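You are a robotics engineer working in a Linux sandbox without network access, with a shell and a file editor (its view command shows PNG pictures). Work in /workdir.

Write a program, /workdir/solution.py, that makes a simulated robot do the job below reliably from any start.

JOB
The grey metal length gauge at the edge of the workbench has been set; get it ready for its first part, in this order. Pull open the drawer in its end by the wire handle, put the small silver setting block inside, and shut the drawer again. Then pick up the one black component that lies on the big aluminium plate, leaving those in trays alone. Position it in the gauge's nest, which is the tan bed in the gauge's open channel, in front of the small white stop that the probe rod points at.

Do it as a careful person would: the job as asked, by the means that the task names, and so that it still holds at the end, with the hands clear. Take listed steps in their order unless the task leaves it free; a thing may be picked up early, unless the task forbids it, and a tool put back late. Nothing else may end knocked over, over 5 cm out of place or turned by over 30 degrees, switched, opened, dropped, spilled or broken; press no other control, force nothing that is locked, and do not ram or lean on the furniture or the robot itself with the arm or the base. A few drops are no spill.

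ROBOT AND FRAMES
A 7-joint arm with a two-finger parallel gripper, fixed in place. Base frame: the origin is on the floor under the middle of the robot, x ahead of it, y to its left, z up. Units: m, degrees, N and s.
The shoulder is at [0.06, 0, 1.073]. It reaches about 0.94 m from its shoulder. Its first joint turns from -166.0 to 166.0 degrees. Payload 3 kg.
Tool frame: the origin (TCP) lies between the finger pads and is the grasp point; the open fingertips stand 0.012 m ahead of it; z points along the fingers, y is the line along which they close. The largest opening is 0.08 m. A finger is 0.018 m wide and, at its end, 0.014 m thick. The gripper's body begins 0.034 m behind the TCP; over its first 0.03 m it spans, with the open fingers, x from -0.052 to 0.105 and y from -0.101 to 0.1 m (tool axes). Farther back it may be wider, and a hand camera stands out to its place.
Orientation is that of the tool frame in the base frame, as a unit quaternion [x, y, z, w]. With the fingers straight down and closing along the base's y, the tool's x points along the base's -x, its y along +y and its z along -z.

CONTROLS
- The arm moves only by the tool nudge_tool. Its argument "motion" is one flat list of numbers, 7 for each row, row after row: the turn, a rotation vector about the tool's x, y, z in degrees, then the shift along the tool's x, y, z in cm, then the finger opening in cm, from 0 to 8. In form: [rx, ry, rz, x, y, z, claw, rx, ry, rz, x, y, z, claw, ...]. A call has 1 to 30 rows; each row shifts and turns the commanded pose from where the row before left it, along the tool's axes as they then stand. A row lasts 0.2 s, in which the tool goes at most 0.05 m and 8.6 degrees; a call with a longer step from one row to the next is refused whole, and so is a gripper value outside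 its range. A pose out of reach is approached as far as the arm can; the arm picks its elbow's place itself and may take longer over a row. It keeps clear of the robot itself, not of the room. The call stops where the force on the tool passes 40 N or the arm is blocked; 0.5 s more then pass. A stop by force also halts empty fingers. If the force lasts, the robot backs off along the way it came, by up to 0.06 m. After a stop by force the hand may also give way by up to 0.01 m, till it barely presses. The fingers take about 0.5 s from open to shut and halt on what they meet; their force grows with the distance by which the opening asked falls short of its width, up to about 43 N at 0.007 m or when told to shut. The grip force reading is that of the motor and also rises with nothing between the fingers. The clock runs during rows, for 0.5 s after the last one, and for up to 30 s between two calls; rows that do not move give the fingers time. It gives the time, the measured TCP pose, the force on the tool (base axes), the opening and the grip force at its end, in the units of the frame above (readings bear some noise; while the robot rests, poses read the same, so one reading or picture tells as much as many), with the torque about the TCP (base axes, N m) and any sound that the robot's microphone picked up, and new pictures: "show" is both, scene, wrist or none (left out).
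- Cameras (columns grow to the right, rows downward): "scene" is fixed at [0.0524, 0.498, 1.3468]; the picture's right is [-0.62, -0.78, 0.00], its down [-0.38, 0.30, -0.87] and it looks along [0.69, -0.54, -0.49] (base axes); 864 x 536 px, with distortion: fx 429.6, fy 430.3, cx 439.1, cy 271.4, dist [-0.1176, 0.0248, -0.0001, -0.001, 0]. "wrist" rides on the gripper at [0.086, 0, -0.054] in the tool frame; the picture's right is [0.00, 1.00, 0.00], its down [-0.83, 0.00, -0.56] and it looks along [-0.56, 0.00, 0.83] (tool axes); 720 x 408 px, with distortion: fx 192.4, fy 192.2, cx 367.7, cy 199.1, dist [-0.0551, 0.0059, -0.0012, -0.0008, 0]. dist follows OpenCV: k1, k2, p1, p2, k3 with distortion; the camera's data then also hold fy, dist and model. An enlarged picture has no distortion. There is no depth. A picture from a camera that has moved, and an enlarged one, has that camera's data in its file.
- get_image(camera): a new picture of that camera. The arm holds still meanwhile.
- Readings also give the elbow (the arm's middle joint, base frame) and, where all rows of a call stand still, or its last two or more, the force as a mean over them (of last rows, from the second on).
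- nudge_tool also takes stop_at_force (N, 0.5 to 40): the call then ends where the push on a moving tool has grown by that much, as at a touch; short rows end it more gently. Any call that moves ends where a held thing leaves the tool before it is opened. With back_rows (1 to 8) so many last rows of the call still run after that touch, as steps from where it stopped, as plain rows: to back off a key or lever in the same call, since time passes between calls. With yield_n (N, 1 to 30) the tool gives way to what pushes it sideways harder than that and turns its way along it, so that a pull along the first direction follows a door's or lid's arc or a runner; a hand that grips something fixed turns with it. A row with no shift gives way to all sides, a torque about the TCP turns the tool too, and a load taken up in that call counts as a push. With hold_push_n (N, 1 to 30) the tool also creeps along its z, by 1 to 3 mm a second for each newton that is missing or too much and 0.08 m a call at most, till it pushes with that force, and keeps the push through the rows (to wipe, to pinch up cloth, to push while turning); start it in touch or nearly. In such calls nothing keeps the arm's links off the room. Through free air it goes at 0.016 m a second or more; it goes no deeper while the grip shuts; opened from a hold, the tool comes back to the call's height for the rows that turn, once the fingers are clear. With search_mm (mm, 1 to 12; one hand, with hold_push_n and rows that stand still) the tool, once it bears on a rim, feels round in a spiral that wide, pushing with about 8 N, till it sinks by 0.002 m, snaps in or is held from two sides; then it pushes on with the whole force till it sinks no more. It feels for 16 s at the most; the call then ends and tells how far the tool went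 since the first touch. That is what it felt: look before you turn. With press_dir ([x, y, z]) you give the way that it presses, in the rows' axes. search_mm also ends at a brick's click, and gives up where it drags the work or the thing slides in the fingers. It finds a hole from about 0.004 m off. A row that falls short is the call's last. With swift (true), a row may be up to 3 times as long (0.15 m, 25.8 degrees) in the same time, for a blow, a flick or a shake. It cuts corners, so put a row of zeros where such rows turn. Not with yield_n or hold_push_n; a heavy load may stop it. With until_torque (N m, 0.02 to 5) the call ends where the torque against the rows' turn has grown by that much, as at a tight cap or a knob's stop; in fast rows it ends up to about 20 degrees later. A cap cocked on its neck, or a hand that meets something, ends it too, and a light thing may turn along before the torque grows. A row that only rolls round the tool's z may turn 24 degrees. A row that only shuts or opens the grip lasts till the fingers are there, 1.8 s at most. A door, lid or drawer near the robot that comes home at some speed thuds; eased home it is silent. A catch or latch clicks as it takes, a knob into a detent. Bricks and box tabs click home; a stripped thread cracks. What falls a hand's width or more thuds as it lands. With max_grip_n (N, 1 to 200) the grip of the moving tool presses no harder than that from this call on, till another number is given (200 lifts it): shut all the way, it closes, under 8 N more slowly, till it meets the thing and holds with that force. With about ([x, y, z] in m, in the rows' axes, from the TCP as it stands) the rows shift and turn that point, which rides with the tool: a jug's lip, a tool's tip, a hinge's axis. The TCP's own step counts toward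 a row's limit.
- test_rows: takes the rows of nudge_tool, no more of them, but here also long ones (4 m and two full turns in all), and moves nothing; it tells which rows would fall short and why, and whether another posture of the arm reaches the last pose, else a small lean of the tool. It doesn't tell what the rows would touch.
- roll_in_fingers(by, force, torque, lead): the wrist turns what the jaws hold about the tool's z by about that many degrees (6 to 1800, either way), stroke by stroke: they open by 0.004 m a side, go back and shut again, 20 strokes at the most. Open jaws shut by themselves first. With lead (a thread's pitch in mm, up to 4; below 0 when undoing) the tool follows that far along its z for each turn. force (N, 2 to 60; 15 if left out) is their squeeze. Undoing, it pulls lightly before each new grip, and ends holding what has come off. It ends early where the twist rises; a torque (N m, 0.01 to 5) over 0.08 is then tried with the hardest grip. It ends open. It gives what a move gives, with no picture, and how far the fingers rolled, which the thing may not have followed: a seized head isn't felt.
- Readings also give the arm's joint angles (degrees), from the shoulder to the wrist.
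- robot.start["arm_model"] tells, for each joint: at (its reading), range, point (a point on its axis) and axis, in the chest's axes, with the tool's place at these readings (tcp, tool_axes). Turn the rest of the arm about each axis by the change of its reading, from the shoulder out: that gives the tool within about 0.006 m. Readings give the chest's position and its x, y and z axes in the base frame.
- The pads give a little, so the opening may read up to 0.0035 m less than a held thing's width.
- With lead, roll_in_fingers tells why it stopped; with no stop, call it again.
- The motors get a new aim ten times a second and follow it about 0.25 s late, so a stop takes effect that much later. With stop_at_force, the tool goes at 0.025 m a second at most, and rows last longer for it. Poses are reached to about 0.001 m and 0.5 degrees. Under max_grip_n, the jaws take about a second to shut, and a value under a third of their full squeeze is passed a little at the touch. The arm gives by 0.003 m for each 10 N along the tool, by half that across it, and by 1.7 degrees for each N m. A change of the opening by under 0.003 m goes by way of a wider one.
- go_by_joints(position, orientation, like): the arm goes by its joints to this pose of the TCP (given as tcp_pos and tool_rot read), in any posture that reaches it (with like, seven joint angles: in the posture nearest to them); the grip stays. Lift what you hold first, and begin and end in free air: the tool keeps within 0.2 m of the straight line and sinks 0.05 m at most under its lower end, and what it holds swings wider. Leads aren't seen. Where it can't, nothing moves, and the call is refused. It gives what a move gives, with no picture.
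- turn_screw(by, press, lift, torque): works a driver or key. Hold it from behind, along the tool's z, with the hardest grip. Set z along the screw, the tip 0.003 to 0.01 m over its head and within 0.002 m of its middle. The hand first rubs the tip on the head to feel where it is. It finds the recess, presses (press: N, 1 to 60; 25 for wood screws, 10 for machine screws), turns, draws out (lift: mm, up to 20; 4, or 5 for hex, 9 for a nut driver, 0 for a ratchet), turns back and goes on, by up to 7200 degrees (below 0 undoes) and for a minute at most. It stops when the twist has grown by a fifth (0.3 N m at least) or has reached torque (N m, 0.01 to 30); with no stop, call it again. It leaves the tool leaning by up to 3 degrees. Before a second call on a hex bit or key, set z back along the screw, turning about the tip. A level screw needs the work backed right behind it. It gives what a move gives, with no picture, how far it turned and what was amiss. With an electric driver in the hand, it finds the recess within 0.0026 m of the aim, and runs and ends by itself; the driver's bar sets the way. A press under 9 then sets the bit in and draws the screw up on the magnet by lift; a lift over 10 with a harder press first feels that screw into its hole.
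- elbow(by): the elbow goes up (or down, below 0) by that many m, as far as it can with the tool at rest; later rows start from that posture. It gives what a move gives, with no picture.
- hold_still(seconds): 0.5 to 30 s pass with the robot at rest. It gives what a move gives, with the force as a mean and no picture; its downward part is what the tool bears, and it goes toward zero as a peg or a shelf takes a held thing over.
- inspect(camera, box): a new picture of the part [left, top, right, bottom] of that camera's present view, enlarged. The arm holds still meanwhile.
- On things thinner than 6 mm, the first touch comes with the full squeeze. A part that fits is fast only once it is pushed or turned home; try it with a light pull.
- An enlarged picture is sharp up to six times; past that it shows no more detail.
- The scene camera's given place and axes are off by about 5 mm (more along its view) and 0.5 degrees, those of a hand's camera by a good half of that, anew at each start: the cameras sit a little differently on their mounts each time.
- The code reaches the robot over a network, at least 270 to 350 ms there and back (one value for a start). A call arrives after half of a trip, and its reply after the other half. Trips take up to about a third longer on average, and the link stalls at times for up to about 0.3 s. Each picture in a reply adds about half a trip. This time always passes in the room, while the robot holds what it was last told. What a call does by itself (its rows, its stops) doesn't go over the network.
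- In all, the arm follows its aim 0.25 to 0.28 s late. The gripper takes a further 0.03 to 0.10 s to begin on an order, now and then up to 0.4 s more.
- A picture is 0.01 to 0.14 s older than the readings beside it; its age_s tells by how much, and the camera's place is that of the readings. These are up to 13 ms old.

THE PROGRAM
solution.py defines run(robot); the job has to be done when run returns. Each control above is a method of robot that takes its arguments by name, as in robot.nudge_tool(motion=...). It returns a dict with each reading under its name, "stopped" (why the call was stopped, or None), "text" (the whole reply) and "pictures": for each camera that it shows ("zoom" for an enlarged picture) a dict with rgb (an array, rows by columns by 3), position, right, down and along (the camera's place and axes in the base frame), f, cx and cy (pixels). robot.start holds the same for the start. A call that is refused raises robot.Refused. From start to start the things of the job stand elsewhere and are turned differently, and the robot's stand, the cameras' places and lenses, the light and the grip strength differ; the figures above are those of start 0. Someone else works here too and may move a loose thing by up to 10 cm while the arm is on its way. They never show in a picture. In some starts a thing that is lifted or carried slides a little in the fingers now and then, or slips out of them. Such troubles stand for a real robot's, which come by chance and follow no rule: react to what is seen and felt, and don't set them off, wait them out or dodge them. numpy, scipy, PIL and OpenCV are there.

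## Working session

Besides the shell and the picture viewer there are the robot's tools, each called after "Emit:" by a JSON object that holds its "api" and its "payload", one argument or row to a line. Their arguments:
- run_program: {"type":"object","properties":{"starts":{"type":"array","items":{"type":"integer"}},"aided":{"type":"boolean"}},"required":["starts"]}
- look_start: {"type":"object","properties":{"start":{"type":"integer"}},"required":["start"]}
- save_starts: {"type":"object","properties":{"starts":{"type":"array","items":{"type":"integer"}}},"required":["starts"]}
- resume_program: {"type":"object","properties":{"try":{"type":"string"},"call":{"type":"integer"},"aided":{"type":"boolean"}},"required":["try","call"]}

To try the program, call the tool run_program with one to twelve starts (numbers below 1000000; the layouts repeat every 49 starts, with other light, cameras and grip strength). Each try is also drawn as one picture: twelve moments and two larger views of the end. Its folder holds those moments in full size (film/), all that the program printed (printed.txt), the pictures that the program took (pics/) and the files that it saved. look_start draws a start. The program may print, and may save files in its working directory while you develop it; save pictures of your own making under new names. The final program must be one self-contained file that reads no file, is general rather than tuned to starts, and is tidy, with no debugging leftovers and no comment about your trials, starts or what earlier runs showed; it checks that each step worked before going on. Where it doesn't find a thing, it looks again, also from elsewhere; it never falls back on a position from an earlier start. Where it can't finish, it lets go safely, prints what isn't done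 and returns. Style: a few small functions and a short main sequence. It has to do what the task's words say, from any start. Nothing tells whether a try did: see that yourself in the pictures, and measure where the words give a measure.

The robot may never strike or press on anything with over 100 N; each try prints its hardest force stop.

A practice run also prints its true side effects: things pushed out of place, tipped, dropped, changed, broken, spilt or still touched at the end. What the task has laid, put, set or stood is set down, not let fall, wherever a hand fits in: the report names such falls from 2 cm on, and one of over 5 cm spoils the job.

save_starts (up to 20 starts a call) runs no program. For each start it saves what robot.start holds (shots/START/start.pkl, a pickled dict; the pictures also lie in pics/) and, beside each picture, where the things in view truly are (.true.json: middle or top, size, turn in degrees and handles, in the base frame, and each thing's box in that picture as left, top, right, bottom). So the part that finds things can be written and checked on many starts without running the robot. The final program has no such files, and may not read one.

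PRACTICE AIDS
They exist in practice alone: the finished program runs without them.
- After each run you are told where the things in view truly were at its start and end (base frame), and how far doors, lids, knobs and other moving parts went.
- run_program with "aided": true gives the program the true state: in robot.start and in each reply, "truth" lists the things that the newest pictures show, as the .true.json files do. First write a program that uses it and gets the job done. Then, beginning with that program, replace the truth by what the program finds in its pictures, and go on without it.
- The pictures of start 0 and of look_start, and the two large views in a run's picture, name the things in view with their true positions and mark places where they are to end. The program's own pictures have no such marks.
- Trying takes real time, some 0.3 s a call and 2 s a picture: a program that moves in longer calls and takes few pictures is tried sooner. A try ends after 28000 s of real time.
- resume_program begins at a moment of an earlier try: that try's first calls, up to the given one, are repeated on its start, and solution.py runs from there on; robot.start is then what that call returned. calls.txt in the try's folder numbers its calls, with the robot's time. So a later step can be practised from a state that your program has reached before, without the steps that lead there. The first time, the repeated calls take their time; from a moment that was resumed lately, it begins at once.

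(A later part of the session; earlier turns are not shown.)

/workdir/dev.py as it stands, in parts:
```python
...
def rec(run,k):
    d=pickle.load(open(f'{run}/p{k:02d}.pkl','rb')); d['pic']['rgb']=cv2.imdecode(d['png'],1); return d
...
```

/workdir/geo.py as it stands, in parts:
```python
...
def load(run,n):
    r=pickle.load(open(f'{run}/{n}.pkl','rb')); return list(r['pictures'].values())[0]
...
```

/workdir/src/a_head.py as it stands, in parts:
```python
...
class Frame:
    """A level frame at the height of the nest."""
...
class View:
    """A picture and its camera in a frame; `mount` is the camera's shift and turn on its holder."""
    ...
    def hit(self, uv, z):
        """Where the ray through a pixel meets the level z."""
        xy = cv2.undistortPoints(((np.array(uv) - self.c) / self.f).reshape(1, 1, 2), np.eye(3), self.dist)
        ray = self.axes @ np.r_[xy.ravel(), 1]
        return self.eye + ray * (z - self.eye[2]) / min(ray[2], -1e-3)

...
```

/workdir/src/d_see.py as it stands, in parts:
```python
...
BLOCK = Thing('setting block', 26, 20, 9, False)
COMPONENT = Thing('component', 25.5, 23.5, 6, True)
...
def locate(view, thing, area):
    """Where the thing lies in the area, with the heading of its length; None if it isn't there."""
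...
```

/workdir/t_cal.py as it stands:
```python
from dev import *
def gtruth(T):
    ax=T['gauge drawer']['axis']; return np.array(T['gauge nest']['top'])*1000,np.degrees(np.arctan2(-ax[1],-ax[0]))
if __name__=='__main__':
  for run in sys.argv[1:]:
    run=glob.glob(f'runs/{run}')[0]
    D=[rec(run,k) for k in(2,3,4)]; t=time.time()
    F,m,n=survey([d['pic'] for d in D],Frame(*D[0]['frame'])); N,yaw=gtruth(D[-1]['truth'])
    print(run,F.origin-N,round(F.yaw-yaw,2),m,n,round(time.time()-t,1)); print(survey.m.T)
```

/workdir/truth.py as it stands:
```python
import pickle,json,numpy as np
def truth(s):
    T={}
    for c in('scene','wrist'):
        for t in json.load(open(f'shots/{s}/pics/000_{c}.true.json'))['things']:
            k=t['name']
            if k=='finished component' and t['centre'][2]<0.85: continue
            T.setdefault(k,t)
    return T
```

```bash
cd /workdir && cat src/d_see.py src/e_plan.py src/f_steps.py; cat src/dbg.py; cat dev.py
```

```text
SCREWS = np.array([[-78.4, 97.3, 1], [-166.9, 99.7, 1], [-263.5, 96.8, 1], [-264.2, -53.2, 1]])


def flatten(view, image, plane):
    """The picture laid onto a grid of points, with its middle tone where it shows nothing."""
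    flat = view.sample(image, plane)
    return np.nan_to_num(flat, nan=np.nanmedian(flat) if np.isfinite(flat).any() else 0).astype(np.float32)


def disc(radius):
    x = np.arange(-int(radius) - 1, int(radius) + 2)
    return np.clip(radius + .5 - np.hypot(x, x[:, None]), 0, 1).astype(np.float32)


def landmarks(view, leeway):
    """The sticker and the cover's screws, as pairs of known place and pixel."""
    light, warm = view.tones()
    found, step = [], .25
    for mark in [STICKER, *SCREWS]:
        plane = mark + grid(-28, 28, -28, 28, 0, step)
        if mark is STICKER:
            flat = flatten(view, warm, plane)
            strength = cv2.blur(np.minimum(flat - np.median(flat), .7), (int(10 / step) + 1, int(22 / step) + 1))
        else:
            dark = cv2.morphologyEx(flatten(view, light, plane), cv2.MORPH_BLACKHAT, np.uint8(disc(5 / step) > .5))
            strength = cv2.filter2D(dark, -1, disc(3.3 / step) / disc(3.3 / step).sum())
        strength = cv2.GaussianBlur(strength, (0, 0), .7 / step) * (np.linalg.norm(plane - mark, axis=2) < leeway)
        if strength.max() > .15:
            found.append((mark, view.project(plane.reshape(-1, 3)[strength.argmax()])))
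    return found


def survey(pics, frame):
    """The gauge's frame and the camera's mount that best explain the landmarks, and how many fit."""
    def misses(x):
        views = [View(pic, Frame(*x[:3]), x[3:]) for pic in pics]
        return np.array([(view.hit(uv, mark[2]) - mark)[:2] for view, marks in zip(views, seen) for mark, uv in marks])

    x = np.r_[frame.origin[:2], frame.yaw, np.zeros(6)]
    for leeway, scale in ((14, 3), (6, 1), (2.5, .4)):
        seen = [landmarks(View(pic, Frame(*x[:3]), x[3:]), leeway) for pic in pics]
        x = least_squares(lambda x: np.r_[misses(x).ravel(), x[3:6] / 10, x[6:]], x, loss='cauchy', f_scale=scale).x
    survey.m = misses(x)
    return Frame(*x[:3]), x[3:], int((np.abs(misses(x)).reshape(-1, 2).max(1) < .8).sum())


Thing = namedtuple('Thing', 'name length width height dark')
Spot = namedtuple('Spot', 'foot yaw score')
BLOCK = Thing('setting block', 26, 20, 9, False)
COMPONENT = Thing('component', 25.5, 23.5, 6, True)


def best_outline(view, light, thing, area, step, yaws):
    """The place in an area (x0, x1, y0, y1, level) where the thing's four edges show best."""
    x0, x1, y0, y1, level = area
    rim = 20
    plane = grid(x0 - rim, x1 + rim, y0 - rim, y1 + rim, level, step)
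    low, top = (flatten(view, light, plane + z * UP) for z in (0, thing.height))
    if thing.dark:
        low, top = (cv2.morphologyEx(f, cv2.MORPH_OPEN, np.uint8(disc(3.2 / step) > .5)) for f in (low, top))
    window, inner = grid(-rim, rim, -rim, rim, 0, step), (slice(int(rim / step), -int(rim / step)),) * 2
    best = Spot(None, 0, -1)
    for yaw in yaws:
        score = 0
        for side in range(4):
            out, along = turn('z', yaw + 90 * side).as_matrix().T[:2]
            depth, span = (thing.width, thing.length) if side % 2 else (thing.length, thing.width)
            u = (window @ out - depth / 2) / (.3 + .8 * step)
            kernel = u * np.exp(-u * u / 2) * (np.abs(window @ along) < span / 2 - 1)
            kernel = np.where(u > 0, kernel / kernel[u > 0].sum(), kernel / -kernel[u < 0].sum())
            flat = np.where((view.eye - plane) @ out > 0, low, top) if thing.dark else -top
            score = score + np.sqrt(np.clip(cv2.filter2D(flat, -1, kernel)[inner], 0, 1)) / 4
        if score.max() > best.score:
            best = Spot(plane[inner].reshape(-1, 3)[score.argmax()], yaw, score.max())
    return best


def locate(view, thing, area):
    """Where the thing lies in the area, with the heading of its length; None if it isn't there."""
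    light = view.tones()[0]
    foot, yaw, s0 = best_outline(view, light, thing, area, 1, np.arange(0, 180, 6))
    if thing is COMPONENT:
        end = grid(9.5, 11.5, -8.5, 8.5, thing.height, .5).reshape(-1, 3)
        tabs = np.cos(end[:, 1] / 7 * 2 * np.pi)
        yaw = max(yaw + np.arange(0, 360, 90),
                  key=lambda a: flatten(view, light, foot + turn('z', a).apply(end)) @ (tabs - tabs.mean()))
    x, y, z = foot
    spot = best_outline(view, light, thing, (x - 3, x + 3, y - 3, y + 3, z), .25, yaw + np.arange(-8, 9))
    locate.s0 = s0
    return spot


# What stands round the work, as boxes x0, x1, y0, y1, top.
OBSTACLES = np.array([
    (-278, -75, -55, 104, 1), (-82, -76, -52, 92, 7),                   # cover and its rod
    (-39, -24, -20, 20, 8), (29, 111, -12, 12, 7), (-67, 55, 45, 68, 21),  # stop, probe, bar in the channel
    (-29, 66, 70, 77, 48), (-34, 61, -56, -43, 34),                     # black walls
    (59, 113, -56, -50, 66), (59, 113, 83, 90, 66), (111, 200, -56, 90, 71),  # grey walls and tower
    (-40, 147, -365, -67, 33), (58, 66, -77, -69, 38),                  # plate and its screw
    (-28, 70, -345, -305, 44), (-130, -10, -420, -305, 135), (-10, 200, -380, -322, 68),  # nipper, hose
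    (-180, -95, -400, -280, 108), (-225, -45, -300, -57, 15)])          # bristles, trays
# Points on the hand's body, wrist and camera, in the tool's frame.
BODY = np.array([(s * x, y, z) for y in np.linspace(-101, 101, 35) for s in (1, -1)
                 for x, z in ((5, -34), (16, -34), (23, -55), (31, -100))]
                + [(55 * np.cos(a), 55 * np.sin(a), -125) for a in np.arange(16) * np.pi / 8]
                + [(x, y, z) for y in (-16, -8, 0, 8, 16) for x, z in ((70, -62), (85, -53), (100, -44), (107, -55))])
UPPER_ARM, FOREARM, WRIST_BACK, WRIST_ASIDE = 326.6, 392.8, 207.0, 88.0
Grasp = namedtuple('Grasp', 'quarter twist pitch roll shift')


def clearance(points, boxes):
    p = points[:, None]
    return np.max([boxes[:, 0] - p[..., 0], p[..., 0] - boxes[:, 1], boxes[:, 2] - p[..., 1],
                   p[..., 1] - boxes[:, 3], p[..., 2] - boxes[:, 4]], 0).min()


def fits(arm, pose, claw, level):
    """Whether the arm reaches a pose at ease, and the hand over that level touches nothing else."""
    R, shoulder = tool(pose), arm.shoulder()
    last_joint = np.radians(np.arange(-200, 111, 5))
    wrists = pose[:3] - R.apply(np.c_[-WRIST_ASIDE * np.cos(last_joint), WRIST_ASIDE * np.sin(last_joint),
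                                      np.full(len(last_joint), WRIST_BACK)])
    spans = np.linalg.norm(wrists - shoulder, axis=1)
    nearest, span = spans.argmin(), spans.min()
    if span > UPPER_ARM + FOREARM - 3 or nearest in (0, len(spans) - 1):
        return False
    line = (wrists[nearest] - shoulder) / span
    sag = np.arccos((span ** 2 + FOREARM ** 2 - UPPER_ARM ** 2) / (2 * span * FOREARM))
    above = UP - line * line[2]
    forearm = np.cos(sag) * line - np.sin(sag) * above / np.linalg.norm(above)
    if forearm @ R.apply(UP) > np.cos(np.radians(15)):
        return False
    fingers = [(x, s * (claw / 2 + y), z) for s in (1, -1) for x in (-9, 0, 9)
               for y, z in ((0, 12), (7, 12), (14, 12), (15, -6), (21, -15), (26, -24))]
    body = np.r_[pose[:3] + R.apply(BODY), wrists[nearest] + grid(-30, 30, -30, 30, -55, 30).reshape(-1, 3)]
    return min(clearance(body, OBSTACLES),
               clearance(pose[:3] + R.apply(fingers), OBSTACLES[OBSTACLES[:, 4] > level + 1])) > 2.5


def way_fits(arm, poses, claw, level):
    poses = [arm.unwound(pose) for pose in poses]
    return (all(fits(arm, pose, claw, level) for pose in poses) and
            all(fits(arm, pose, claw, level) for a, b in zip(poses, poses[1:]) for pose in np.linspace(a, b, 9)[1:-1]))


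def hold_pose(spot, grasp):
    """The pose in which the fingertips stand on the ground on both sides of a thing."""
    heading = spot.yaw + 90 * grasp.quarter + grasp.twist
    pose = np.r_[spot.foot, heading, grasp.pitch, grasp.roll]
    lean = np.radians(grasp.pitch)
    ahead = (9 * np.clip(grasp.pitch / 35, -1, 1) * np.cos(lean) - 12 * np.sin(lean)
             - grasp.shift * np.sign(grasp.pitch))
    height = 12 * np.cos(lean) + 9 * abs(np.sin(lean)) + 25 * abs(np.sin(np.radians(grasp.roll)))
    return moved(pose, turn('z', heading).apply([ahead, 0, height]))


def opening(thing, grasp):
    return (thing.length if grasp.quarter % 2 else thing.width) + 12 + abs(grasp.twist) * .3


def way_in(pose):
    """From a clear height by way of the place for a close look down to a pose."""
    return [raised(backed(pose, 55), CLEAR), backed(pose, 55), moved(pose, 12 * UP), pose]


def grasps(arm, thing, spot, quarters=range(4), lean=50):
    """The ways to grip a thing that fit, the plainest first."""
    def cost(g):
        swing = abs(arm.unwound(hold_pose(spot, g))[3] - arm.bearing(spot.foot))
        return abs(g.pitch) + 4 * abs(g.roll) + 4 * abs(g.twist) + 3 * g.shift + 6 * (g.quarter % 2) + swing / 20

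    ways = product(quarters, (0, -8, 8, -16, 16, -24, 24), range(-lean, lean + 1, 5), (0, -4, 4), (0, 6))
    for grasp in sorted((Grasp(*way) for way in ways), key=cost):
        if way_fits(arm, way_in(hold_pose(spot, grasp))[::-1], opening(thing, grasp), spot.foot[2]):
            yield grasp


COVER = (-272, -88, -52, 102, 1)
PLATE = (-35, 145, -298, -72, 33)
HANDLE = np.array([-303.7, 25, -12, -65, -26.8, 46])  # from aslant, so that a finger fits behind the wire
PULL = 130


def over_cover(heading):
    return np.array([-180, 25, CLEAR, heading, 0, 0])


def find_gauge(arm):
    """Spot the gauge, confirm it from above, then survey it and the camera's mount from three sides."""
    score, frame = max((spot_gauge(pic) for pic in arm.robot.start['pictures'].values()), key=lambda s: s[0])
    for bearing in (0, 0, -45, 45, 90, -90):
        if score > .5:
            arm.frame = frame
            arm.go(raised(over_cover(-45), 230))
        else:
            arm.frame = Frame(yaw=bearing)
            arm.go([450, 0, 350, 0, 0, 0])
        above = score > .5
        score, frame = spot_gauge(arm.look().pic)
        if above and score > .68:
            arm.frame, pics = frame, []
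            arm.reply = arm.robot.elbow(by=.2)
            for heading in (90, 0, -90):
                arm.travel(over_cover(heading))
                pics.append(arm.look(COVER).pic)
            arm.frame, arm.mount, agreeing = survey(pics, frame)
            if agreeing >= 10:
                return
    raise NotDone('the gauge was not found')


def slide_drawer(arm, start, end):
    """Take the wire handle where it is, `start` mm out, and bring it to `end`."""
    above, off, grip = np.r_[-270, 25, CLEAR, HANDLE[3:]], np.array([-10.3, 0, 12.3]), moved(HANDLE, [-start, 0, 0])
    arm.travel(above, moved(grip, off + [35, 0, 35]), moved(grip, off), claw=12)
    arm.touch(grip, 6)
    arm.fingers(0)
    held = arm.width()
    arm.go(moved(arm.pose(), [start - max(end, 8), 0, 0]), step=12, yield_n=4)
    if end == 0:
        arm.touch(moved(arm.pose(), [12, 0, 0]), 6)
    out = HANDLE[0] - arm.pose()[0]
    print('handle', held, arm.width(), out)
    arm.fingers(12)
    arm.go(moved(arm.pose(), off))
    arm.travel(moved(arm.pose(), [35, 0, 35]), above)
    return out


import pickle, traceback
_run = run
class Spy:
    def __init__(s, robot):
        s._r = robot; s.start = robot.start; s.Refused = robot.Refused; s.n = 0; s.k = 0; s.arm = None; s.T = {}; s.comps = []
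        s.note(robot.start)
    def note(s, r):
        t = r.get('truth')
        if t:
            for x in (t if isinstance(t, list) else t['things']):
                if x['name'] not in ('finished component', 'setting block', 'gauge nest', 'gauge drawer'): continue
                if x['name'] == 'finished component':
                    s.comps.append(x); continue
                s.T[x['name']] = x
            if 'gauge nest' in s.T and 'gauge drawer' in s.T:
                ax = s.T['gauge drawer']['axis']; F = Frame(*np.array(s.T['gauge nest']['top'][:2]) * 1000, np.degrees(np.arctan2(-ax[1], -ax[0])))
                for x in s.comps:
                    c = F.from_base(1000 * np.array(x['centre']))
                    if c[2] > 25 or (c[1] > -60 and c[0] > -290) or (c[2] > 10 and c[0] > -45): s.T[x['name']] = x
                s.comps = []
    def __getattr__(s, name):
        f = getattr(s._r, name)
        def call(**kw):
            r = f(**kw); s.n += 1; s.note(r); a = s.arm
            if r.get('pictures'):
                s.k += 1
                pic = list(r['pictures'].values())[0]
                d = dict(pic={k: v for k, v in pic.items() if k != 'rgb'}, png=cv2.imencode('.png', pic['rgb'])[1], truth=dict(s.T), frame=(*a.frame.origin[:2], a.frame.yaw), mount=a.mount, reply={k: v for k, v in a.reply.items() if k not in ('pictures', 'truth')}, stack=[x.name for x in traceback.extract_stack()[-5:-1]])
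                pickle.dump(d, open(f'p{s.k:02d}.pkl', 'wb'))
                log(f'  [{s.n}] pic {s.k}', d['stack'][-2])
            elif 'tcp_pos' in r and VERBOSE:
                p = a.frame.from_base(1000 * np.array(r['tcp_pos'])); e = (a.frame.R.inv() * Rot.from_quat(r['tool_rot']) * turn('y', 180)).as_euler('ZYX', degrees=True) * [1, -1, 1]
                log(f'  [{s.n}] {name[:5]} t{r["t"]:.0f}', p.round(1), e.round(1), 'F', np.round(r['contact_force'], 1), f'w{r["gripper_width"]*1000:.1f}/{r["finger_force"]:.0f}', np.round(r['joint angles']).astype(int), r['stopped'] or '', r.get('sound', ''))
            return r
        return call
VERBOSE = True
def log(*a):
    with open('log.txt', 'a') as f: print(*a, file=f)
_init = Arm.__init__
def _init2(self, robot):
    _init(self, robot); robot.arm = self
Arm.__init__ = _init2
def run(robot):
    np.set_printoptions(suppress=True, linewidth=200)
    _run(Spy(robot))
import pickle,glob,sys,time,os
for f in ('a_head','b_find','c_arm','d_see','e_plan'):
    if os.path.exists(f'src/{f}.py'): exec(open(f'src/{f}.py').read())
np.set_printoptions(suppress=True,linewidth=200,precision=2)
def rec(run,k):
    d=pickle.load(open(f'{run}/p{k:02d}.pkl','rb')); d['pic']['rgb']=cv2.imdecode(d['png'],1); return d
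def rdir(n,s): return f'runs/{int(n):03d}_start{s}'
def sheet(ims,cols=3,sc=.66,out='v/a.png'):
    o=[]
    for name,im in ims:
        c=np.zeros((412,720,3),'u1'); h,w=im.shape[:2]; c[:min(h,412),:min(w,720)]=im[:412,:720,::-1]; cv2.putText(c,str(name),(5,400),0,.8,(0,255,0),2); o.append(cv2.resize(c,None,fx=sc,fy=sc,interpolation=cv2.INTER_AREA))
    while len(o)%cols: o.append(o[0]*0)
    cv2.imwrite(out,np.vstack([np.hstack(o[i:i+cols]) for i in range(0,len(o),cols)]))
if __name__=='__main__':
    run=rdir(sys.argv[1],sys.argv[2]); ks=[int(a) for a in sys.argv[3:]] or range(1,len(glob.glob(run+'/p??.pkl'))+1)
    n=len(ks); sheet([(k,rec(run,k)['pic']['rgb']) for k in ks],2 if n<=4 else 3 if n<=12 else 4,1 if n<=2 else .8 if n<=4 else .66 if n<=12 else .55)
```

```bash
cd /workdir; cat t_plan.py; cat t_loc.py; cat t_drag.py; ls runs; ls src; nproc
```

```text
from dev import *
from truth import truth
class Rb: pass
def setup(s):
    T=truth(s); r=Rb(); r.start=pickle.load(open(f'shots/{s}/start.pkl','rb')); a=Arm(r)
    ax=T['gauge drawer']['axis']; yaw=np.degrees(np.arctan2(-ax[1],-ax[0])); a.frame=Frame(*np.array(T['gauge nest']['top'][:2])*1000,yaw)
    sp={}
    for k,z,o in(('setting block',1,0),('finished component',33,90)):
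        if k in T:
            c=a.frame.from_base(1000*np.array(T[k]['centre'])); sp[k]=Spot(np.r_[c[:2],z],T[k]['yaw']-yaw+o,1)
    return a,sp
if __name__=='__main__':
  for s in range(49):
    a,sp=setup(s); t=time.time(); c=sp.get('finished component')
    if c is None: print(s,'no truth'); continue
    g=next(grasps(a,COMPONENT,c),None); b=next(grasps(a,BLOCK,sp['setting block']),None) if 'setting block' in sp else 0
    print(s,c.foot[:2].round(),round(np.hypot(*(c.foot-a.shoulder())[:2])),g and tuple(g),g and round(a.bearing(c.foot)-a.unwound(hold_pose(c,g))[3]),b and tuple(b),f'{time.time()-t:.1f}')
from t_cal import *
COVER=(-272,-88,-52,102,1); PLATE=(-35,145,-298,-72,33)
for run in sorted(glob.glob('runs/01[34]_*')):
    D=[rec(run,k) for k in range(2,9)]
    F,m,n=survey([d['pic'] for d in D[:3]],Frame(*D[0]['frame'])); N,yaw=gtruth(D[-1]['truth']); FT=Frame(*N[:2],yaw)
    print(run,n)
    for k,th,name,area in [(0,BLOCK,'setting block',COVER),(1,BLOCK,'setting block',COVER),(2,BLOCK,'setting block',COVER),(3,BLOCK,'setting block',COVER),(4,COMPONENT,'finished component',PLATE),(5,COMPONENT,'finished component',PLATE)]:
        d=D[k]; t0=time.time(); s=locate(View(d['pic'],F,m),th,area); t=d['truth'][name]; c=FT.from_base(1000*np.array(t['centre'])); a=t['yaw']-yaw+(90 if th.dark else 0)
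        e=(s.foot-c)[:2]; da=(s.yaw-a+90)%180-90
        print(f'   {k} {e} {da:.0f} s {locate.s0:.2f} {s.score:.2f}', 'BAD' if abs(e).max()>2 or abs(da)>4 else '',end=' |')
    print(f'{time.time()-t0:.1f}')
from t_plan import *
def margins(arm,pose,claw,level):
    R, shoulder = tool(pose), arm.shoulder()
    lj = np.radians(np.arange(-205, 116, 5))
    wrists = pose[:3] - R.apply(np.c_[-WRIST_ASIDE * np.cos(lj), WRIST_ASIDE * np.sin(lj), np.full(len(lj), WRIST_BACK)])
    spans = np.linalg.norm(wrists - shoulder, axis=1); k=spans.argmin()
    fingers = [(x, s * (claw / 2 + y), z) for s in (1, -1) for x in (-9, 0, 9) for y, z in ((0, 12), (7, 12), (14, 12), (15, -6), (21, -15), (26, -24))]
    if spans[k]>722: return 719.4-spans[k],-99,0
    body = np.r_[pose[:3] + R.apply(BODY), wrists[k] + grid(-30, 30, -30, 30, -55, 30).reshape(-1, 3)]
    return 719.4-spans[k],min(clearance(body, OBSTACLES),clearance(pose[:3] + R.apply(fingers), OBSTACLES[OBSTACLES[:, 4] > level + 1])),np.degrees(lj[k])
if __name__=='__main__':
  for s in (5,12,15,14,7,1,3,10,22):
    a,sp=setup(s); c=sp['finished component']; az=a.bearing(c.foot); out=[]
    for h,p,r in product(range(-180,180,10),range(-60,61,5),range(-20,21,5)):
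        pose=np.r_[0,0,0,h,p,r]; tips=tool(pose).apply([(x,y,12) for x in(-9,9) for y in(-14,14)]); low=tips[tips[:,2]<tips[:,2].min()+.01].mean(0)
        pose[:3]=0; pose=moved(pose.astype(float),c.foot+[0,0,6]-turn('z',az).apply([7,0,0])-low)
        m=margins(a,pose,0,33); out.append((min(m[0],m[1]),h,p,r,*m))
    out=np.array(out); out=out[np.argsort(-out[:,0])]
    print(s,c.foot,'yaw',round(c.yaw)%180,'az',round(az)); print(out[:3]); print(out[out[:,3]==0][:2])
002_start1
005_start0
006_start0
007_start33
008_start26
009_start16
010_start16
011_start26
012_start26
013_start10
013_start16
014_start11
014_start12
014_start15
014_start22
014_start33
014_start40
014_start44
014_start7
015_start16
016_start16
017_start44
018_start22
a_head.py
b_find.py
c_arm.py
d_see.py
dbg.py
e_plan.py
f_steps.py
x_collect.py
x_test.py
2
```

View /workdir/start0/pics/000_scene.png

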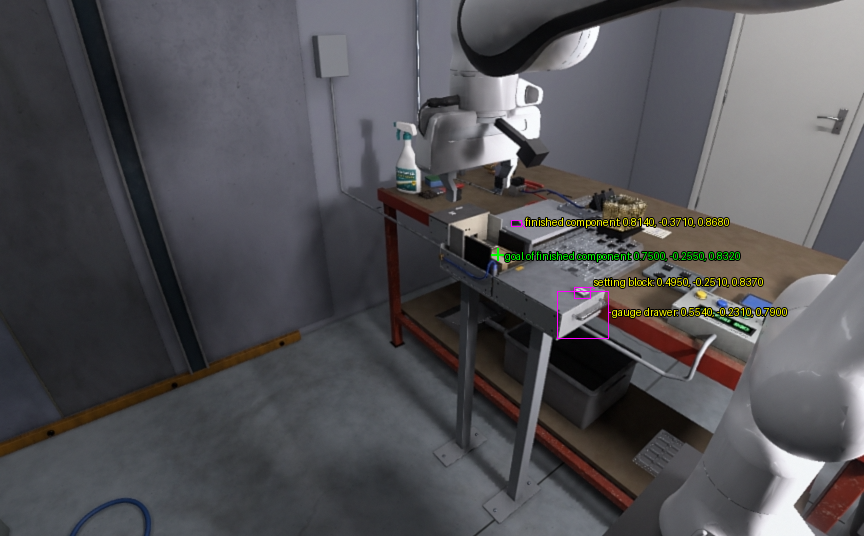

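```bash
cd /workdir && cat src/x_test.py src/x_collect.py; cat truth.py; python3 dev.py 14 22; cat shots/0/pics/*scene*.true.json | head -c 3000; cat kin.py
```

```text
def run(robot):
    arm = Arm(robot)
    find_gauge(arm)
    for x, y, h, p, r, z0, claw in ((-125, 50, -180, -60, 0, 35, 0), (-125, 50, -180, -70, 0, 42, 0), (-125, 50, -180, -80, 0, 52, 0), (-125, 50, -180, -70, 10, 55, 0), (-125, 50, -180, -70, -10, 55, 0), (-125, 130, -180, -70, 0, 42, 0), (-125, 160, -180, -70, 0, 42, 0)):
        pose = np.array([x, y, z0, h, p, r], float)
        arm.go(raised(pose, 110), claw=claw); arm.go(pose, step=10, stop_at_force=4)
        t = arm.touch(raised(pose, 14), 3); q = arm.pose()
        arm.go(moved(q, -2 * UP), step=1); r_ = robot.hold_still(seconds=1.5)
        F = arm.frame.R.inv().apply(r_['contact_force']); T = arm.frame.R.inv().apply(r_['torque'])
        c = np.array([-T[1], T[0], 0]) / F[2] * 1000; c[2] = 1 - q[2]
        print((h, p, r), t, q.round(1), 'F', F.round(1), 'contact in tool', tool(q).inv().apply(c).round(0))
        arm.go(raised(pose, 110))

def run(robot):
    arm = Arm(robot)
    score, arm.frame = max((spot_gauge(p) for p in robot.start['pictures'].values()), key=lambda s: s[0])
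    arm.go([-175, 25, 220], tool(-45))
    score, arm.frame = spot_gauge(arm.look().pic); print(score)
    for h, p in ((-90, (-175, 30, 160)), (0, (-185, 25, 160)), (90, (-175, 20, 160))):
        arm.go(p, tool(h)); arm.look(grid(-290, -60, -70, 120, 0, 10))
    T = robot.T
    b = arm.frame.from_base(1000*np.array(T['setting block']['centre'])); yaw = (T['setting block']['yaw'] - arm.frame.yaw + 90) % 180 - 90
    arm.go(b + [0, 0, 120], tool(yaw), 50); arm.go(b + [0, 0, 60], tool(yaw), 50); arm.look(b + grid(-35, 35, -35, 35, 0, 70))
    arm.go(b + [0, 0, 150], tool(yaw), 80)
    arm.go([-20, -110, 170], tool(-50, 20)); arm.look(grid(-45, 150, -310, -65, 33, 5))
    c = arm.frame.from_base(1000*np.array(T['finished component']['centre']))
    az = arm.bearing(arm.frame.to_base(c)) - arm.frame.yaw
    R = tool(az, 25); arm.go(c - R.apply([0, 0, 130]), R, 50); arm.look(c + grid(-35, 35, -35, 35, 0, 70))
    arm.go([-20, -60, 170], tool(0, 15)); arm.go([-20, 0, 90], tool(0, 15)); arm.look(grid(-45, 45, -35, 35, 0, 10))
import pickle,json,numpy as np
def truth(s):
    T={}
    for c in('scene','wrist'):
        for t in json.load(open(f'shots/{s}/pics/000_{c}.true.json'))['things']:
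            k=t['name']
            if k=='finished component' and t['centre'][2]<0.85: continue
            T.setdefault(k,t)
    return T
{"time_s": 0.0, "things": [{"name": "gauge drawer", "centre": [0.554, -0.231, 0.79], "handles": [[0.45, -0.243, 0.815]], "moves": "slides", "axis": [-1.0, 0.0, 0.0], "now": 0.0, "shut_open": [0.0, 0.15], "box": [557, 291, 608, 338]}, {"name": "setting block", "centre": [0.495, -0.251, 0.837], "size": [0.026, 0.02, 0.009], "yaw": -6.0, "tilt": 0, "foot_top_z": [0.833, 0.842], "box": [574, 287, 590, 298]}, {"name": "finished component", "centre": [0.814, -0.371, 0.868], "size": [0.024, 0.026, 0.006], "yaw": -36.0, "tilt": 0, "foot_top_z": [0.865, 0.871], "box": [511, 220, 521, 226]}, {"name": "gauge nest", "top": [0.75, -0.255, 0.832], "size": [0.048, 0.029], "yaw": 0.0}]}import numpy as np, cv2
from scipy.spatial.transform import Rotation as Rot
class Kin:
    def __init__(s,start):
        m=start['arm_model']; c=np.array(start['chest position'])
        s.at=np.array(m['at']); s.range=np.array(m['range']); s.point=np.array(m['point'])+c
        s.axis=np.array(m['axis']); s.axis/=np.linalg.norm(s.axis,axis=1)[:,None]
        s.tcp=np.array(m['tcp'])+c; s.R=np.array(m['tool_axes']).T
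    def fk(s,q):
        R=np.eye(3); t=np.zeros(3); P=[]; A=[]
        for a,p,d in zip(s.axis,s.point,np.radians(q-s.at)):
            P.append(R@p+t); A.append(R@a)
            r=cv2.Rodrigues(a*d)[0]; t=t+R@(p-r@p); R=R@r
        return R@s.tcp+t,R@s.R,np.array(P),np.array(A)
    def ik(s,p,R,q,it=150,margin=3):
        q=np.array(q,float); R=R.as_matrix(); lo=s.range[:,0]+margin; hi=s.range[:,1]-margin; lo[3]=28
        for i in range(it):
            x,M,P,A=s.fk(q); e=np.r_[p-x,.2*cv2.Rodrigues(R@M.T)[0].ravel()]
            if np.linalg.norm(e)<2e-4: break
            J=np.vstack([np.cross(A,x-P).T,.2*A.T])
            for k in range(3):
                dq=np.degrees(J.T@np.linalg.solve(J@J.T+(1e-5+e@e*.5)*np.eye(6),e))
                bad=((q<=lo)&(dq<0))|((q>=hi)&(dq>0))
                if not bad.any(): break
                J[:,bad]=0
            q=np.clip(q+dq,lo,hi)
        return q,np.linalg.norm(e)
    def seed(s,p,R):
        az=np.degrees(np.arctan2(p[1],p[0]-.06)); x=-R.as_matrix()[:,0]; y=R.as_matrix()[:,1]; yaw=np.degrees(np.arctan2(y[1],y[0]))-90
        return np.array([az,20,0,110,0,60,(az-yaw+225)%360-225])
```

View /workdir/v/a.png

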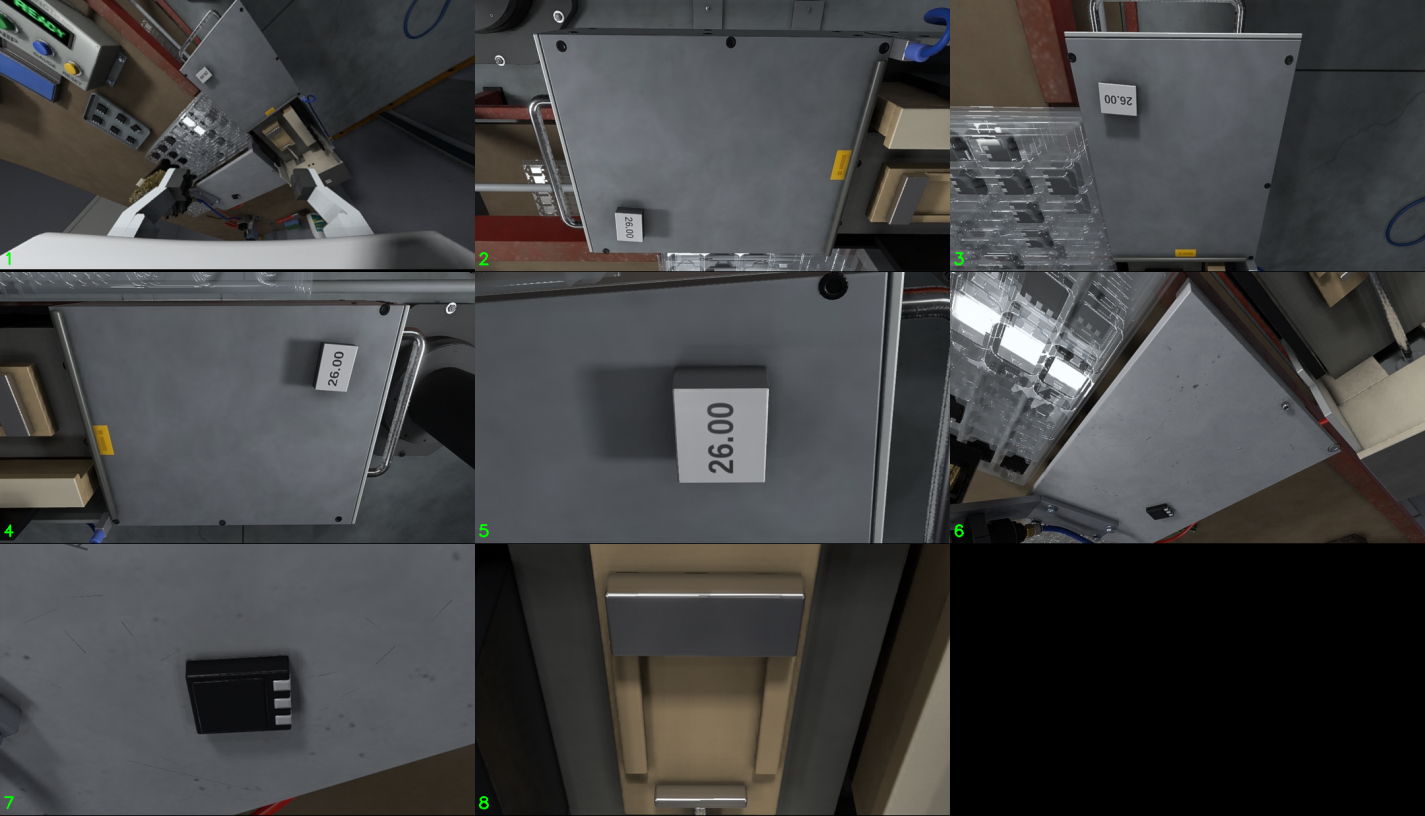

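```bash
cd /workdir && ls runs/016_start16 runs/011_start26 runs/012_start26 runs/012_start26/pics; cat runs/016_start16/log.txt; python3 dev.py 16 16 5; cat ex5.py | head -60; cat ex6.py | head -60
```

```text
runs/011_start26:
calls.txt
e0.pkl
e1.pkl
e2.pkl
film
film.png
pics
printed.txt
solution.py
z0_0.pkl
z1_0.pkl

runs/012_start26:
calls.txt
e0.pkl
e1.pkl
e3.pkl
e4.pkl
e5.pkl
e6.pkl
film
film.png
pics
printed.txt
solution.py
z0_0.pkl
z1_0.pkl
z3_0.pkl
z3_1.pkl
z3_2.pkl
z4_0.pkl
z4_1.pkl
z5_0.pkl
z5_1.pkl
z5_2.pkl
z6_0.pkl
z6_1.pkl
z6_2.pkl

runs/012_start26/pics:
000_scene.json
000_scene.png
000_wrist.json
000_wrist.png
005_wrist.json
005_wrist.png
006_zoom.json
006_zoom.png
010_wrist.json
010_wrist.png
011_zoom.json
011_zoom.png
015_wrist.json
015_wrist.png
016_zoom.json
016_zoom.png
017_zoom.json
017_zoom.png
018_zoom.json
018_zoom.png
022_wrist.json
022_wrist.png
023_zoom.json
023_zoom.png
024_zoom.json
024_zoom.png
028_wrist.json
028_wrist.png
029_zoom.json
029_zoom.png
030_zoom.json
030_zoom.png
031_zoom.json
031_zoom.png
035_wrist.json
035_wrist.png
036_zoom.json
036_zoom.png
037_zoom.json
037_zoom.png
038_zoom.json
038_zoom.png

runs/016_start16:
calls.txt
film
film.png
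log.txt
p01.pkl
p02.pkl
p03.pkl
p04.pkl
p05.pkl
p06.pkl
pics
printed.txt
solution.py
  [1] nudge t4 [-179.3   25.   231.9] [-45.   -0.   -0.1] F [ 0.2 -0.8  0.1] w80.1/0 [ 78  -3   5 123   0  60  37]  
  [2] pic 1 find_gauge
  [3] elbow t6 [-176.4   23.1  231.9] [-45.   -0.   -0.1] F [-0.4  0.7 -0.1] w80.1/0 [ 78  -3   5 123   0  60  37]  
  [4] nudge t11 [-180.1   23.7  163.7] [89.8  0.2  0. ] F [ 0.1 -0.4 -0.3] w80.1/0 [ 75   1   7 129   0  50 -98]  
  [5] pic 2 find_gauge
  [6] nudge t15 [-179.7   25.9  164.3] [-0.2  0.1 -0.4] F [0.6 0.4 0.4] w80.1/0 [ 74   1   9 129  -1  50  -7]  
  [7] pic 3 find_gauge
  [8] nudge t18 [-181.2   25.5  166.2] [-89.8  -0.3   0.3] F [-0.2  0.6  0.8] w80.1/0 [ 72   1  10 129   0  50  82]  
  [9] pic 4 find_gauge
  [10] nudge t23 [-269.4   24.   165.7] [-65.3 -26.5  45.4] F [-0.6  0.4  0.1] w12.1/0 [ 80 -15 -12 154  71  48   1]  
  [11] nudge t25 [-297.7   25.8   33. ] [-64.8 -26.8  46.2] F [ 0.7 -0.4  0.8] w12.1/0 [ 79   4 -12 154  90  49 -28]  
  [12] nudge t26 [-315.2   25.8    1.9] [-64.9 -26.8  46.1] F [ 0.   0.2 -0.3] w12.1/0 [ 78   9 -12 155  94  51 -34]  
  [13] nudge t29 [-303.6   25.   -10.7] [-64.9 -26.8  46. ] F [-0.5 -0.3 -0.7] w12.1/0 [ 78  13 -12 152  96  51 -35]  
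  [14] nudge t31 [-303.6   25.   -10.4] [-65.  -27.3  45.7] F [-0.9  0.5  0.1] w7.4/45 [ 78  13 -12 152  95  51 -34]  
  [15] nudge t34 [-432.8   25.1  -10.6] [-65.  -27.3  45.9] F [-1.4  1.6  0.3] w7.4/46 [ 69   2 -17 170  87  52 -44]  
  [16] nudge t36 [-432.4   24.8  -10.1] [-65.  -27.1  46. ] F [0.2 1.4 3.1] w12.7/2 [ 69   2 -17 170  87  52 -44]  
  [17] nudge t37 [-443.4   25.6    2. ] [-65.1 -27.3  45.8] F [0.4 0.4 0.2] w12.5/0 [ 68  -3 -18 172  83  51 -41]  
  [18] nudge t38 [-429.4   24.7   37.2] [-65.3 -27.3  45.7] F [ 0.1 -1.3 -0.6] w12.5/0 [ 68 -13 -16 174  77  50 -30]  
  [19] nudge t40 [-269.2   25.4  165.5] [-65.1 -26.6  45.6] F [-0.3 -0.1 -0.3] w12.5/0 [ 73 -15  -5 154  72  49   0]  
  [20] nudge t45 [-299.5   20.7   98.1] [0.  0.6 0.1] F [ 0.2  0.  -0.1] w40.5/0 [ 76 -10   4 154   2  36 -12]  
  [21] pic 5 run
  [22] nudge t50 [-270.3   24.4  165.8] [-65.3 -26.9  45.7] F [-0.4  0.   0.3] w12.8/0 [ 73 -15  -5 154  72  49   0]  
  [23] nudge t52 [-425.5   24.8   33.1] [-64.6 -26.7  46.2] F [ 0.5 -1.1  0.2] w12.8/0 [ 68 -11 -15 173  79  50 -32]  
  [24] nudge t53 [-445.3   24.8    1.2] [-65.3 -27.1  45.9] F [ 0.4  0.4 -0.1] w12.8/0 [ 67  -3 -16 172  83  51 -42]  
  [25] nudge t56 [-432.5   25.2  -11.4] [-65.1 -26.7  45.9] F [-0.3  0.  -0.6] w12.8/0 [ 68   2 -15 170  88  52 -45]  
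  [26] nudge t58 [-432.5   25.6  -10.7] [-65.2 -26.6  46.1] F [0.7 0.9 2.9] w7.4/45 [ 68   2 -15 170  88  52 -45]  
  [27] nudge t61 [-312.2   25.8  -10.9] [-65.4 -26.9  46. ] F [ 1.8 -2.   3.5] w7.4/45 [ 72  12  -7 154  96  50 -36]  
  [28] nudge t63 [-304.7   25.7  -10.7] [-65.4 -26.8  46.1] F [1.8 0.1 3.5] w7.4/45 [ 73  12  -6 153  96  50 -36] stopped in row 6: the force on the tool changed by as much as was asked; the commanded pose now lies on the row's line, as far along as the tool got 
  [29] nudge t65 [-304.7   25.8  -10.8] [-65.4 -26.8  46.1] F [0.1 0.1 0. ] w12.4/0 [ 73  12  -6 153  96  50 -36]  
  [30] nudge t66 [-316.2   27.4    1.2] [-64.9 -26.7  46.1] F [ 0.5  0.6 -0.5] w12.4/0 [ 72   9  -7 155  94  50 -34]  
  [31] nudge t67 [-300.9   26.8   36.3] [-64.8 -26.8  45.9] F [ 0.  -0.3 -0.4] w12.4/0 [ 72   3  -6 155  90  48 -27]  
  [32] nudge t69 [-271.3   25.1  165.2] [-65.  -26.7  45.9] F [ 0.1  0.6 -0.3] w12.4/0 [ 71 -15  -3 154  73  50  -1]  
  [33] nudge t73 [ -18.5 -112.1  165.7] [-50.3  20.1  -0. ] F [-0.6 -0.3 -0.7] w79.8/0 [ 84  25 -10 100 -11  39  43]  
  [34] pic 6 run
Spot(foot=array([  27.25, -259.5 ,   33.  ]), yaw=np.int64(0), score=np.float32(0.47776774))
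  [35] nudge t77 [   7.5 -247.4  165.3] [-26.1  25.1   0.3] F [ 0.  -0.4 -0.7] w0.0/35 [63 35  2 87 -1 32  1]  
  [36] nudge t79 [   5.3 -249.7  104.2] [-25.8  25.   -0.3] F [ 0.2  0.1 -0.2] w0.0/35 [63 40  2 89 -2 26  1]  
  [37] nudge t80 [  31.4 -256.5   74.2] [-24.8  25.2  -1.6] F [-4.3  5.7 11. ] w0.0/35 [64 48  0 80 -4 27  2]  
def run(robot):
    a=Arm(robot)
    N,yaw=gauge_truth(robot.start['truth'])
    G=Rot.from_euler('z',yaw,degrees=True)
    W=lambda x,y,z: N+G.apply([x,y,z])
    a.go(W(-.2,0.03,.2),down(yaw-90))
    a.go(W(-.25,0.06,.03),claw=0.02)
    a.go(W(-.25,0.06,.0),step=.002,stop_at_force=3,tag='touch'); print('tcp over cover',a.p[2]-.833)
    a.go(W(-.25,0.06,.08))
    R=down(yaw-90,0,30); z=R.apply([0,0,1]); H=W(-.300,.012,-.017)-z*.005
    a.go(H-z*.08,R,claw=0.012)
    a.go(H-z*.02); a.go(a.cp+(H-z*.02-a.p))
    a.zoom(H,.08,'z0')
    a.go(a.cp+z*.02,step=.005,stop_at_force=6)
    a.zoom(H,.08,'z1')
    a.go(claw=0); a.zoom(H,.08,'z2')
    for i in range(7):
        a.go(a.cp+G.apply([-.0207,0,0]),step=.01)
    print([t['now'] for t in a.r['truth'] if t['name']=='gauge drawer'])
    a.go(claw=0.012)
    a.go(a.cp-z*.04)
    a.go(W(-.33,.024,.10),down(yaw-90),claw=.08); a.shot('e0'); a.zoom(W(-.35,.024,-.03),.17,'z3')
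    a.go(W(-.28,.024,.10),down(yaw)); a.shot('e1'); a.zoom(W(-.35,.024,-.03),.17,'z4')
    a.go(W(-.34,.024,.06),down(yaw)); a.shot('e2'); a.zoom(W(-.35,.024,-.03),.17,'z5')
def run(robot):
    a=Arm(robot)
    N,yaw=gauge_truth(robot.start['truth'])
    G=Rot.from_euler('z',yaw,degrees=True)
    W=lambda x,y,z: N+G.apply([x,y,z])
    k=0
    def view(x,y,z,dy,pit,targets):
        nonlocal k
        a.go(W(x,y,z),down(yaw+dy,pit)); a.r=robot.hold_still(seconds=.5)
        a.shot(f'e{k}')
        for i,(t,s) in enumerate(targets): a.zoom(W(*t),s,f'z{k}_{i}')
        k+=1
    nip=((-.05,-.32,.07),.22); cmp=((.054,-.268,.036),.05); tow=((.11,-.03,.05),.15); con=((-.46,-.05,-.04),.2)
    a.go(W(-.15,0.05,.25),down(yaw))
    view(-.35,0.0,.16,-90,0,[con])
    view(-.40,-.1,.16,-90,0,[con])
    k+=1
    view(0,-.05,.2,-90,0,[nip,cmp,tow])
    view(.02,-.2,.22,-90,0,[nip,cmp])
    view(0,-.2,.22,0,0,[nip,cmp,tow])
    view(.06,-.18,.16,-40,0,[nip,cmp,tow])
```

View /workdir/v/a.png

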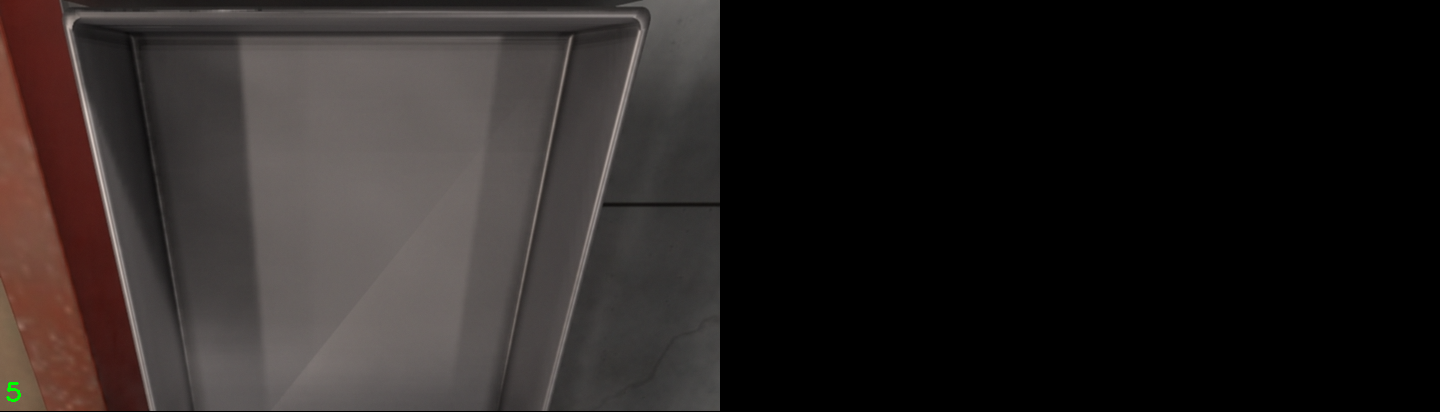

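```bash
cd /workdir && cat > /tmp/t.py <<'E'
from dev import *
d=rec('runs/016_start16',5); v=View(d['pic'],Frame(*d['frame']),d['mount']); print(v.eye)
for uv in [(133,38),(572,38),(190,400),(502,400)]: print(uv,v.hit(uv,-54))
for z in (-10,-15,-20,-25): print(z,[v.hit(uv,z)[:2] for uv in [(70,20),(645,20),(148,400),(548,400),(42,200),(60,300)]])
# false-positive levels
PLATE = (-35, 145, -298, -72, 33)
l=locate(v,BLOCK,(-385,-295,-25,75,-54)); print(l,locate.s0)
for run in sorted(glob.glob('runs/014_*')):
    d=rec(run,8); v=View(d['pic'],Frame(*d['frame'])); l=locate(v,COMPONENT,(-14,14,-8,8,0)); a=locate.s0
    d=rec(run,6); v=View(d['pic'],Frame(*d['frame'])); l=locate(v,COMPONENT,PLATE); b=locate.s0
    x,y,_=l.foot
    ar=(-35,145,-298,y-35,33) if y>-180 else (-35,145,y+35,-72,33)
    l2=locate(v,COMPONENT,ar); print(run,'nest',a,'plate',b,l.foot,'other',locate.s0,l2.foot)
E
cp /tmp/t.py t_x.py; python3 t_x.py; python3 -c "
import pickle;s=pickle.load(open('shots/0/start.pkl','rb'));print(s['arm_model'])"; head -c 1500 runs/014_start22/printed.txt
```

```text
[-388.31   18.31  155.21]
(133, 38) [-396.2  -42.3  -54. ]
(572, 38) [-396.01   92.04  -54.  ]
(190, 400) [-269.31  -43.95  -54.  ]
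(502, 400) [-268.92   92.81  -54.  ]
-10 [array([-397.98,  -43.81]), array([-397.8,   93.1]), array([-294.38,  -45.37]), array([-293.98,   93.09]), array([-358.4 ,  -62.51]), array([-329.84,  -65.65])]
-15 [array([-398.28,  -45.69]), array([-398.09,   95.36]), array([-291.53,  -47.29]), array([-291.13,   95.36]), array([-357.5 ,  -64.96]), array([-328.07,  -68.19])]
-20 [array([-398.57,  -47.57]), array([-398.37,   97.62]), array([-288.69,  -49.22]), array([-288.27,   97.62]), array([-356.59,  -67.4 ]), array([-326.3 ,  -70.73])]
-25 [array([-398.86,  -49.45]), array([-398.66,   99.89]), array([-285.85,  -51.15]), array([-285.42,   99.88]), array([-355.69,  -69.85]), array([-324.53,  -73.27])]
Spot(foot=array([-383.25,    1.  ,  -54.  ]), yaw=np.int64(0), score=np.float32(0.28895357)) 0.32708192
runs/014_start11 nest 0.21504144 plate 0.97999203 [ -8.5  -92.75  33.  ] other 0.3637234 [ 146.25 -294.     33.  ]
runs/014_start12 nest 0.18437353 plate 0.8058547 [ 98.5  -87.25  33.  ] other 0.37143254 [ 142.   -294.75   33.  ]
runs/014_start15 nest 0.21588165 plate 0.7877777 [ 94.5  -97.25  33.  ] other 0.40414047 [ 144.5 -293.    33. ]
runs/014_start22 nest 0.22308178 plate 0.80183494 [  89.5  -247.75   33.  ] other 0.28583792 [144.25 -69.75  33.  ]
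runs/014_start33 nest 0.16806537 plate 0.8707507 [  80.   -229.25   33.  ] other 0.1716749 [ 69.75 -80.25  33.  ]
runs/014_start40 nest 0.24148837 plate 0.7766445 [  99.5  -281.75   33.  ] other 0.28878826 [144.5  -71.25  33.  ]
runs/014_start44 nest 0.22895473 plate 0.87719405 [  95.5  -172.25   33.  ] other 0.28357822 [ 148.  -296.5   33. ]
runs/014_start7 nest 0.23922622 plate 0.82707113 [  -7.25 -223.75   33.  ] other 0.3459998 [142.25 -74.25  33.  ]
{'at': [9.85, -21.6, 1.26, 129.77, 0.48, 71.83, 10.87], 'range': [[-164.0, 164.0], [-99.0, 99.0], [-164.0, 164.0], [6.0, 174.0], [-164.0, 164.0], [-33.0, 179.0], [-209.0, 119.0]], 'point': [[0.06, 0.0, 0.0], [0.06, 0.0, 0.0], [-0.0546, -0.0199, 0.2938], [0.0206, -0.005, 0.3242], [0.4041, 0.0693, 0.2828], [0.4041, 0.0693, 0.2828], [0.4905, 0.0859, 0.1758]], 'axis': [[0.0, 0.0, 1.0], [-0.171, 0.9853, 0.0], [-0.3627, -0.063, 0.9298], [-0.1911, 0.9815, -0.0081], [0.9331, 0.1791, -0.3118], [-0.1885, 0.9821, -0.0001], [0.0, -0.0001, -1.0]], 'slides': [False, False, False, False, False, False, False], 'tcp': [0.4905, 0.0859, 0.0758], 'tool_axes': [[-1.0, 0.0, 0.0], [0.0, 1.0, -0.0001], [0.0, -0.0001, -1.0]]}
0.9053365602663936
```

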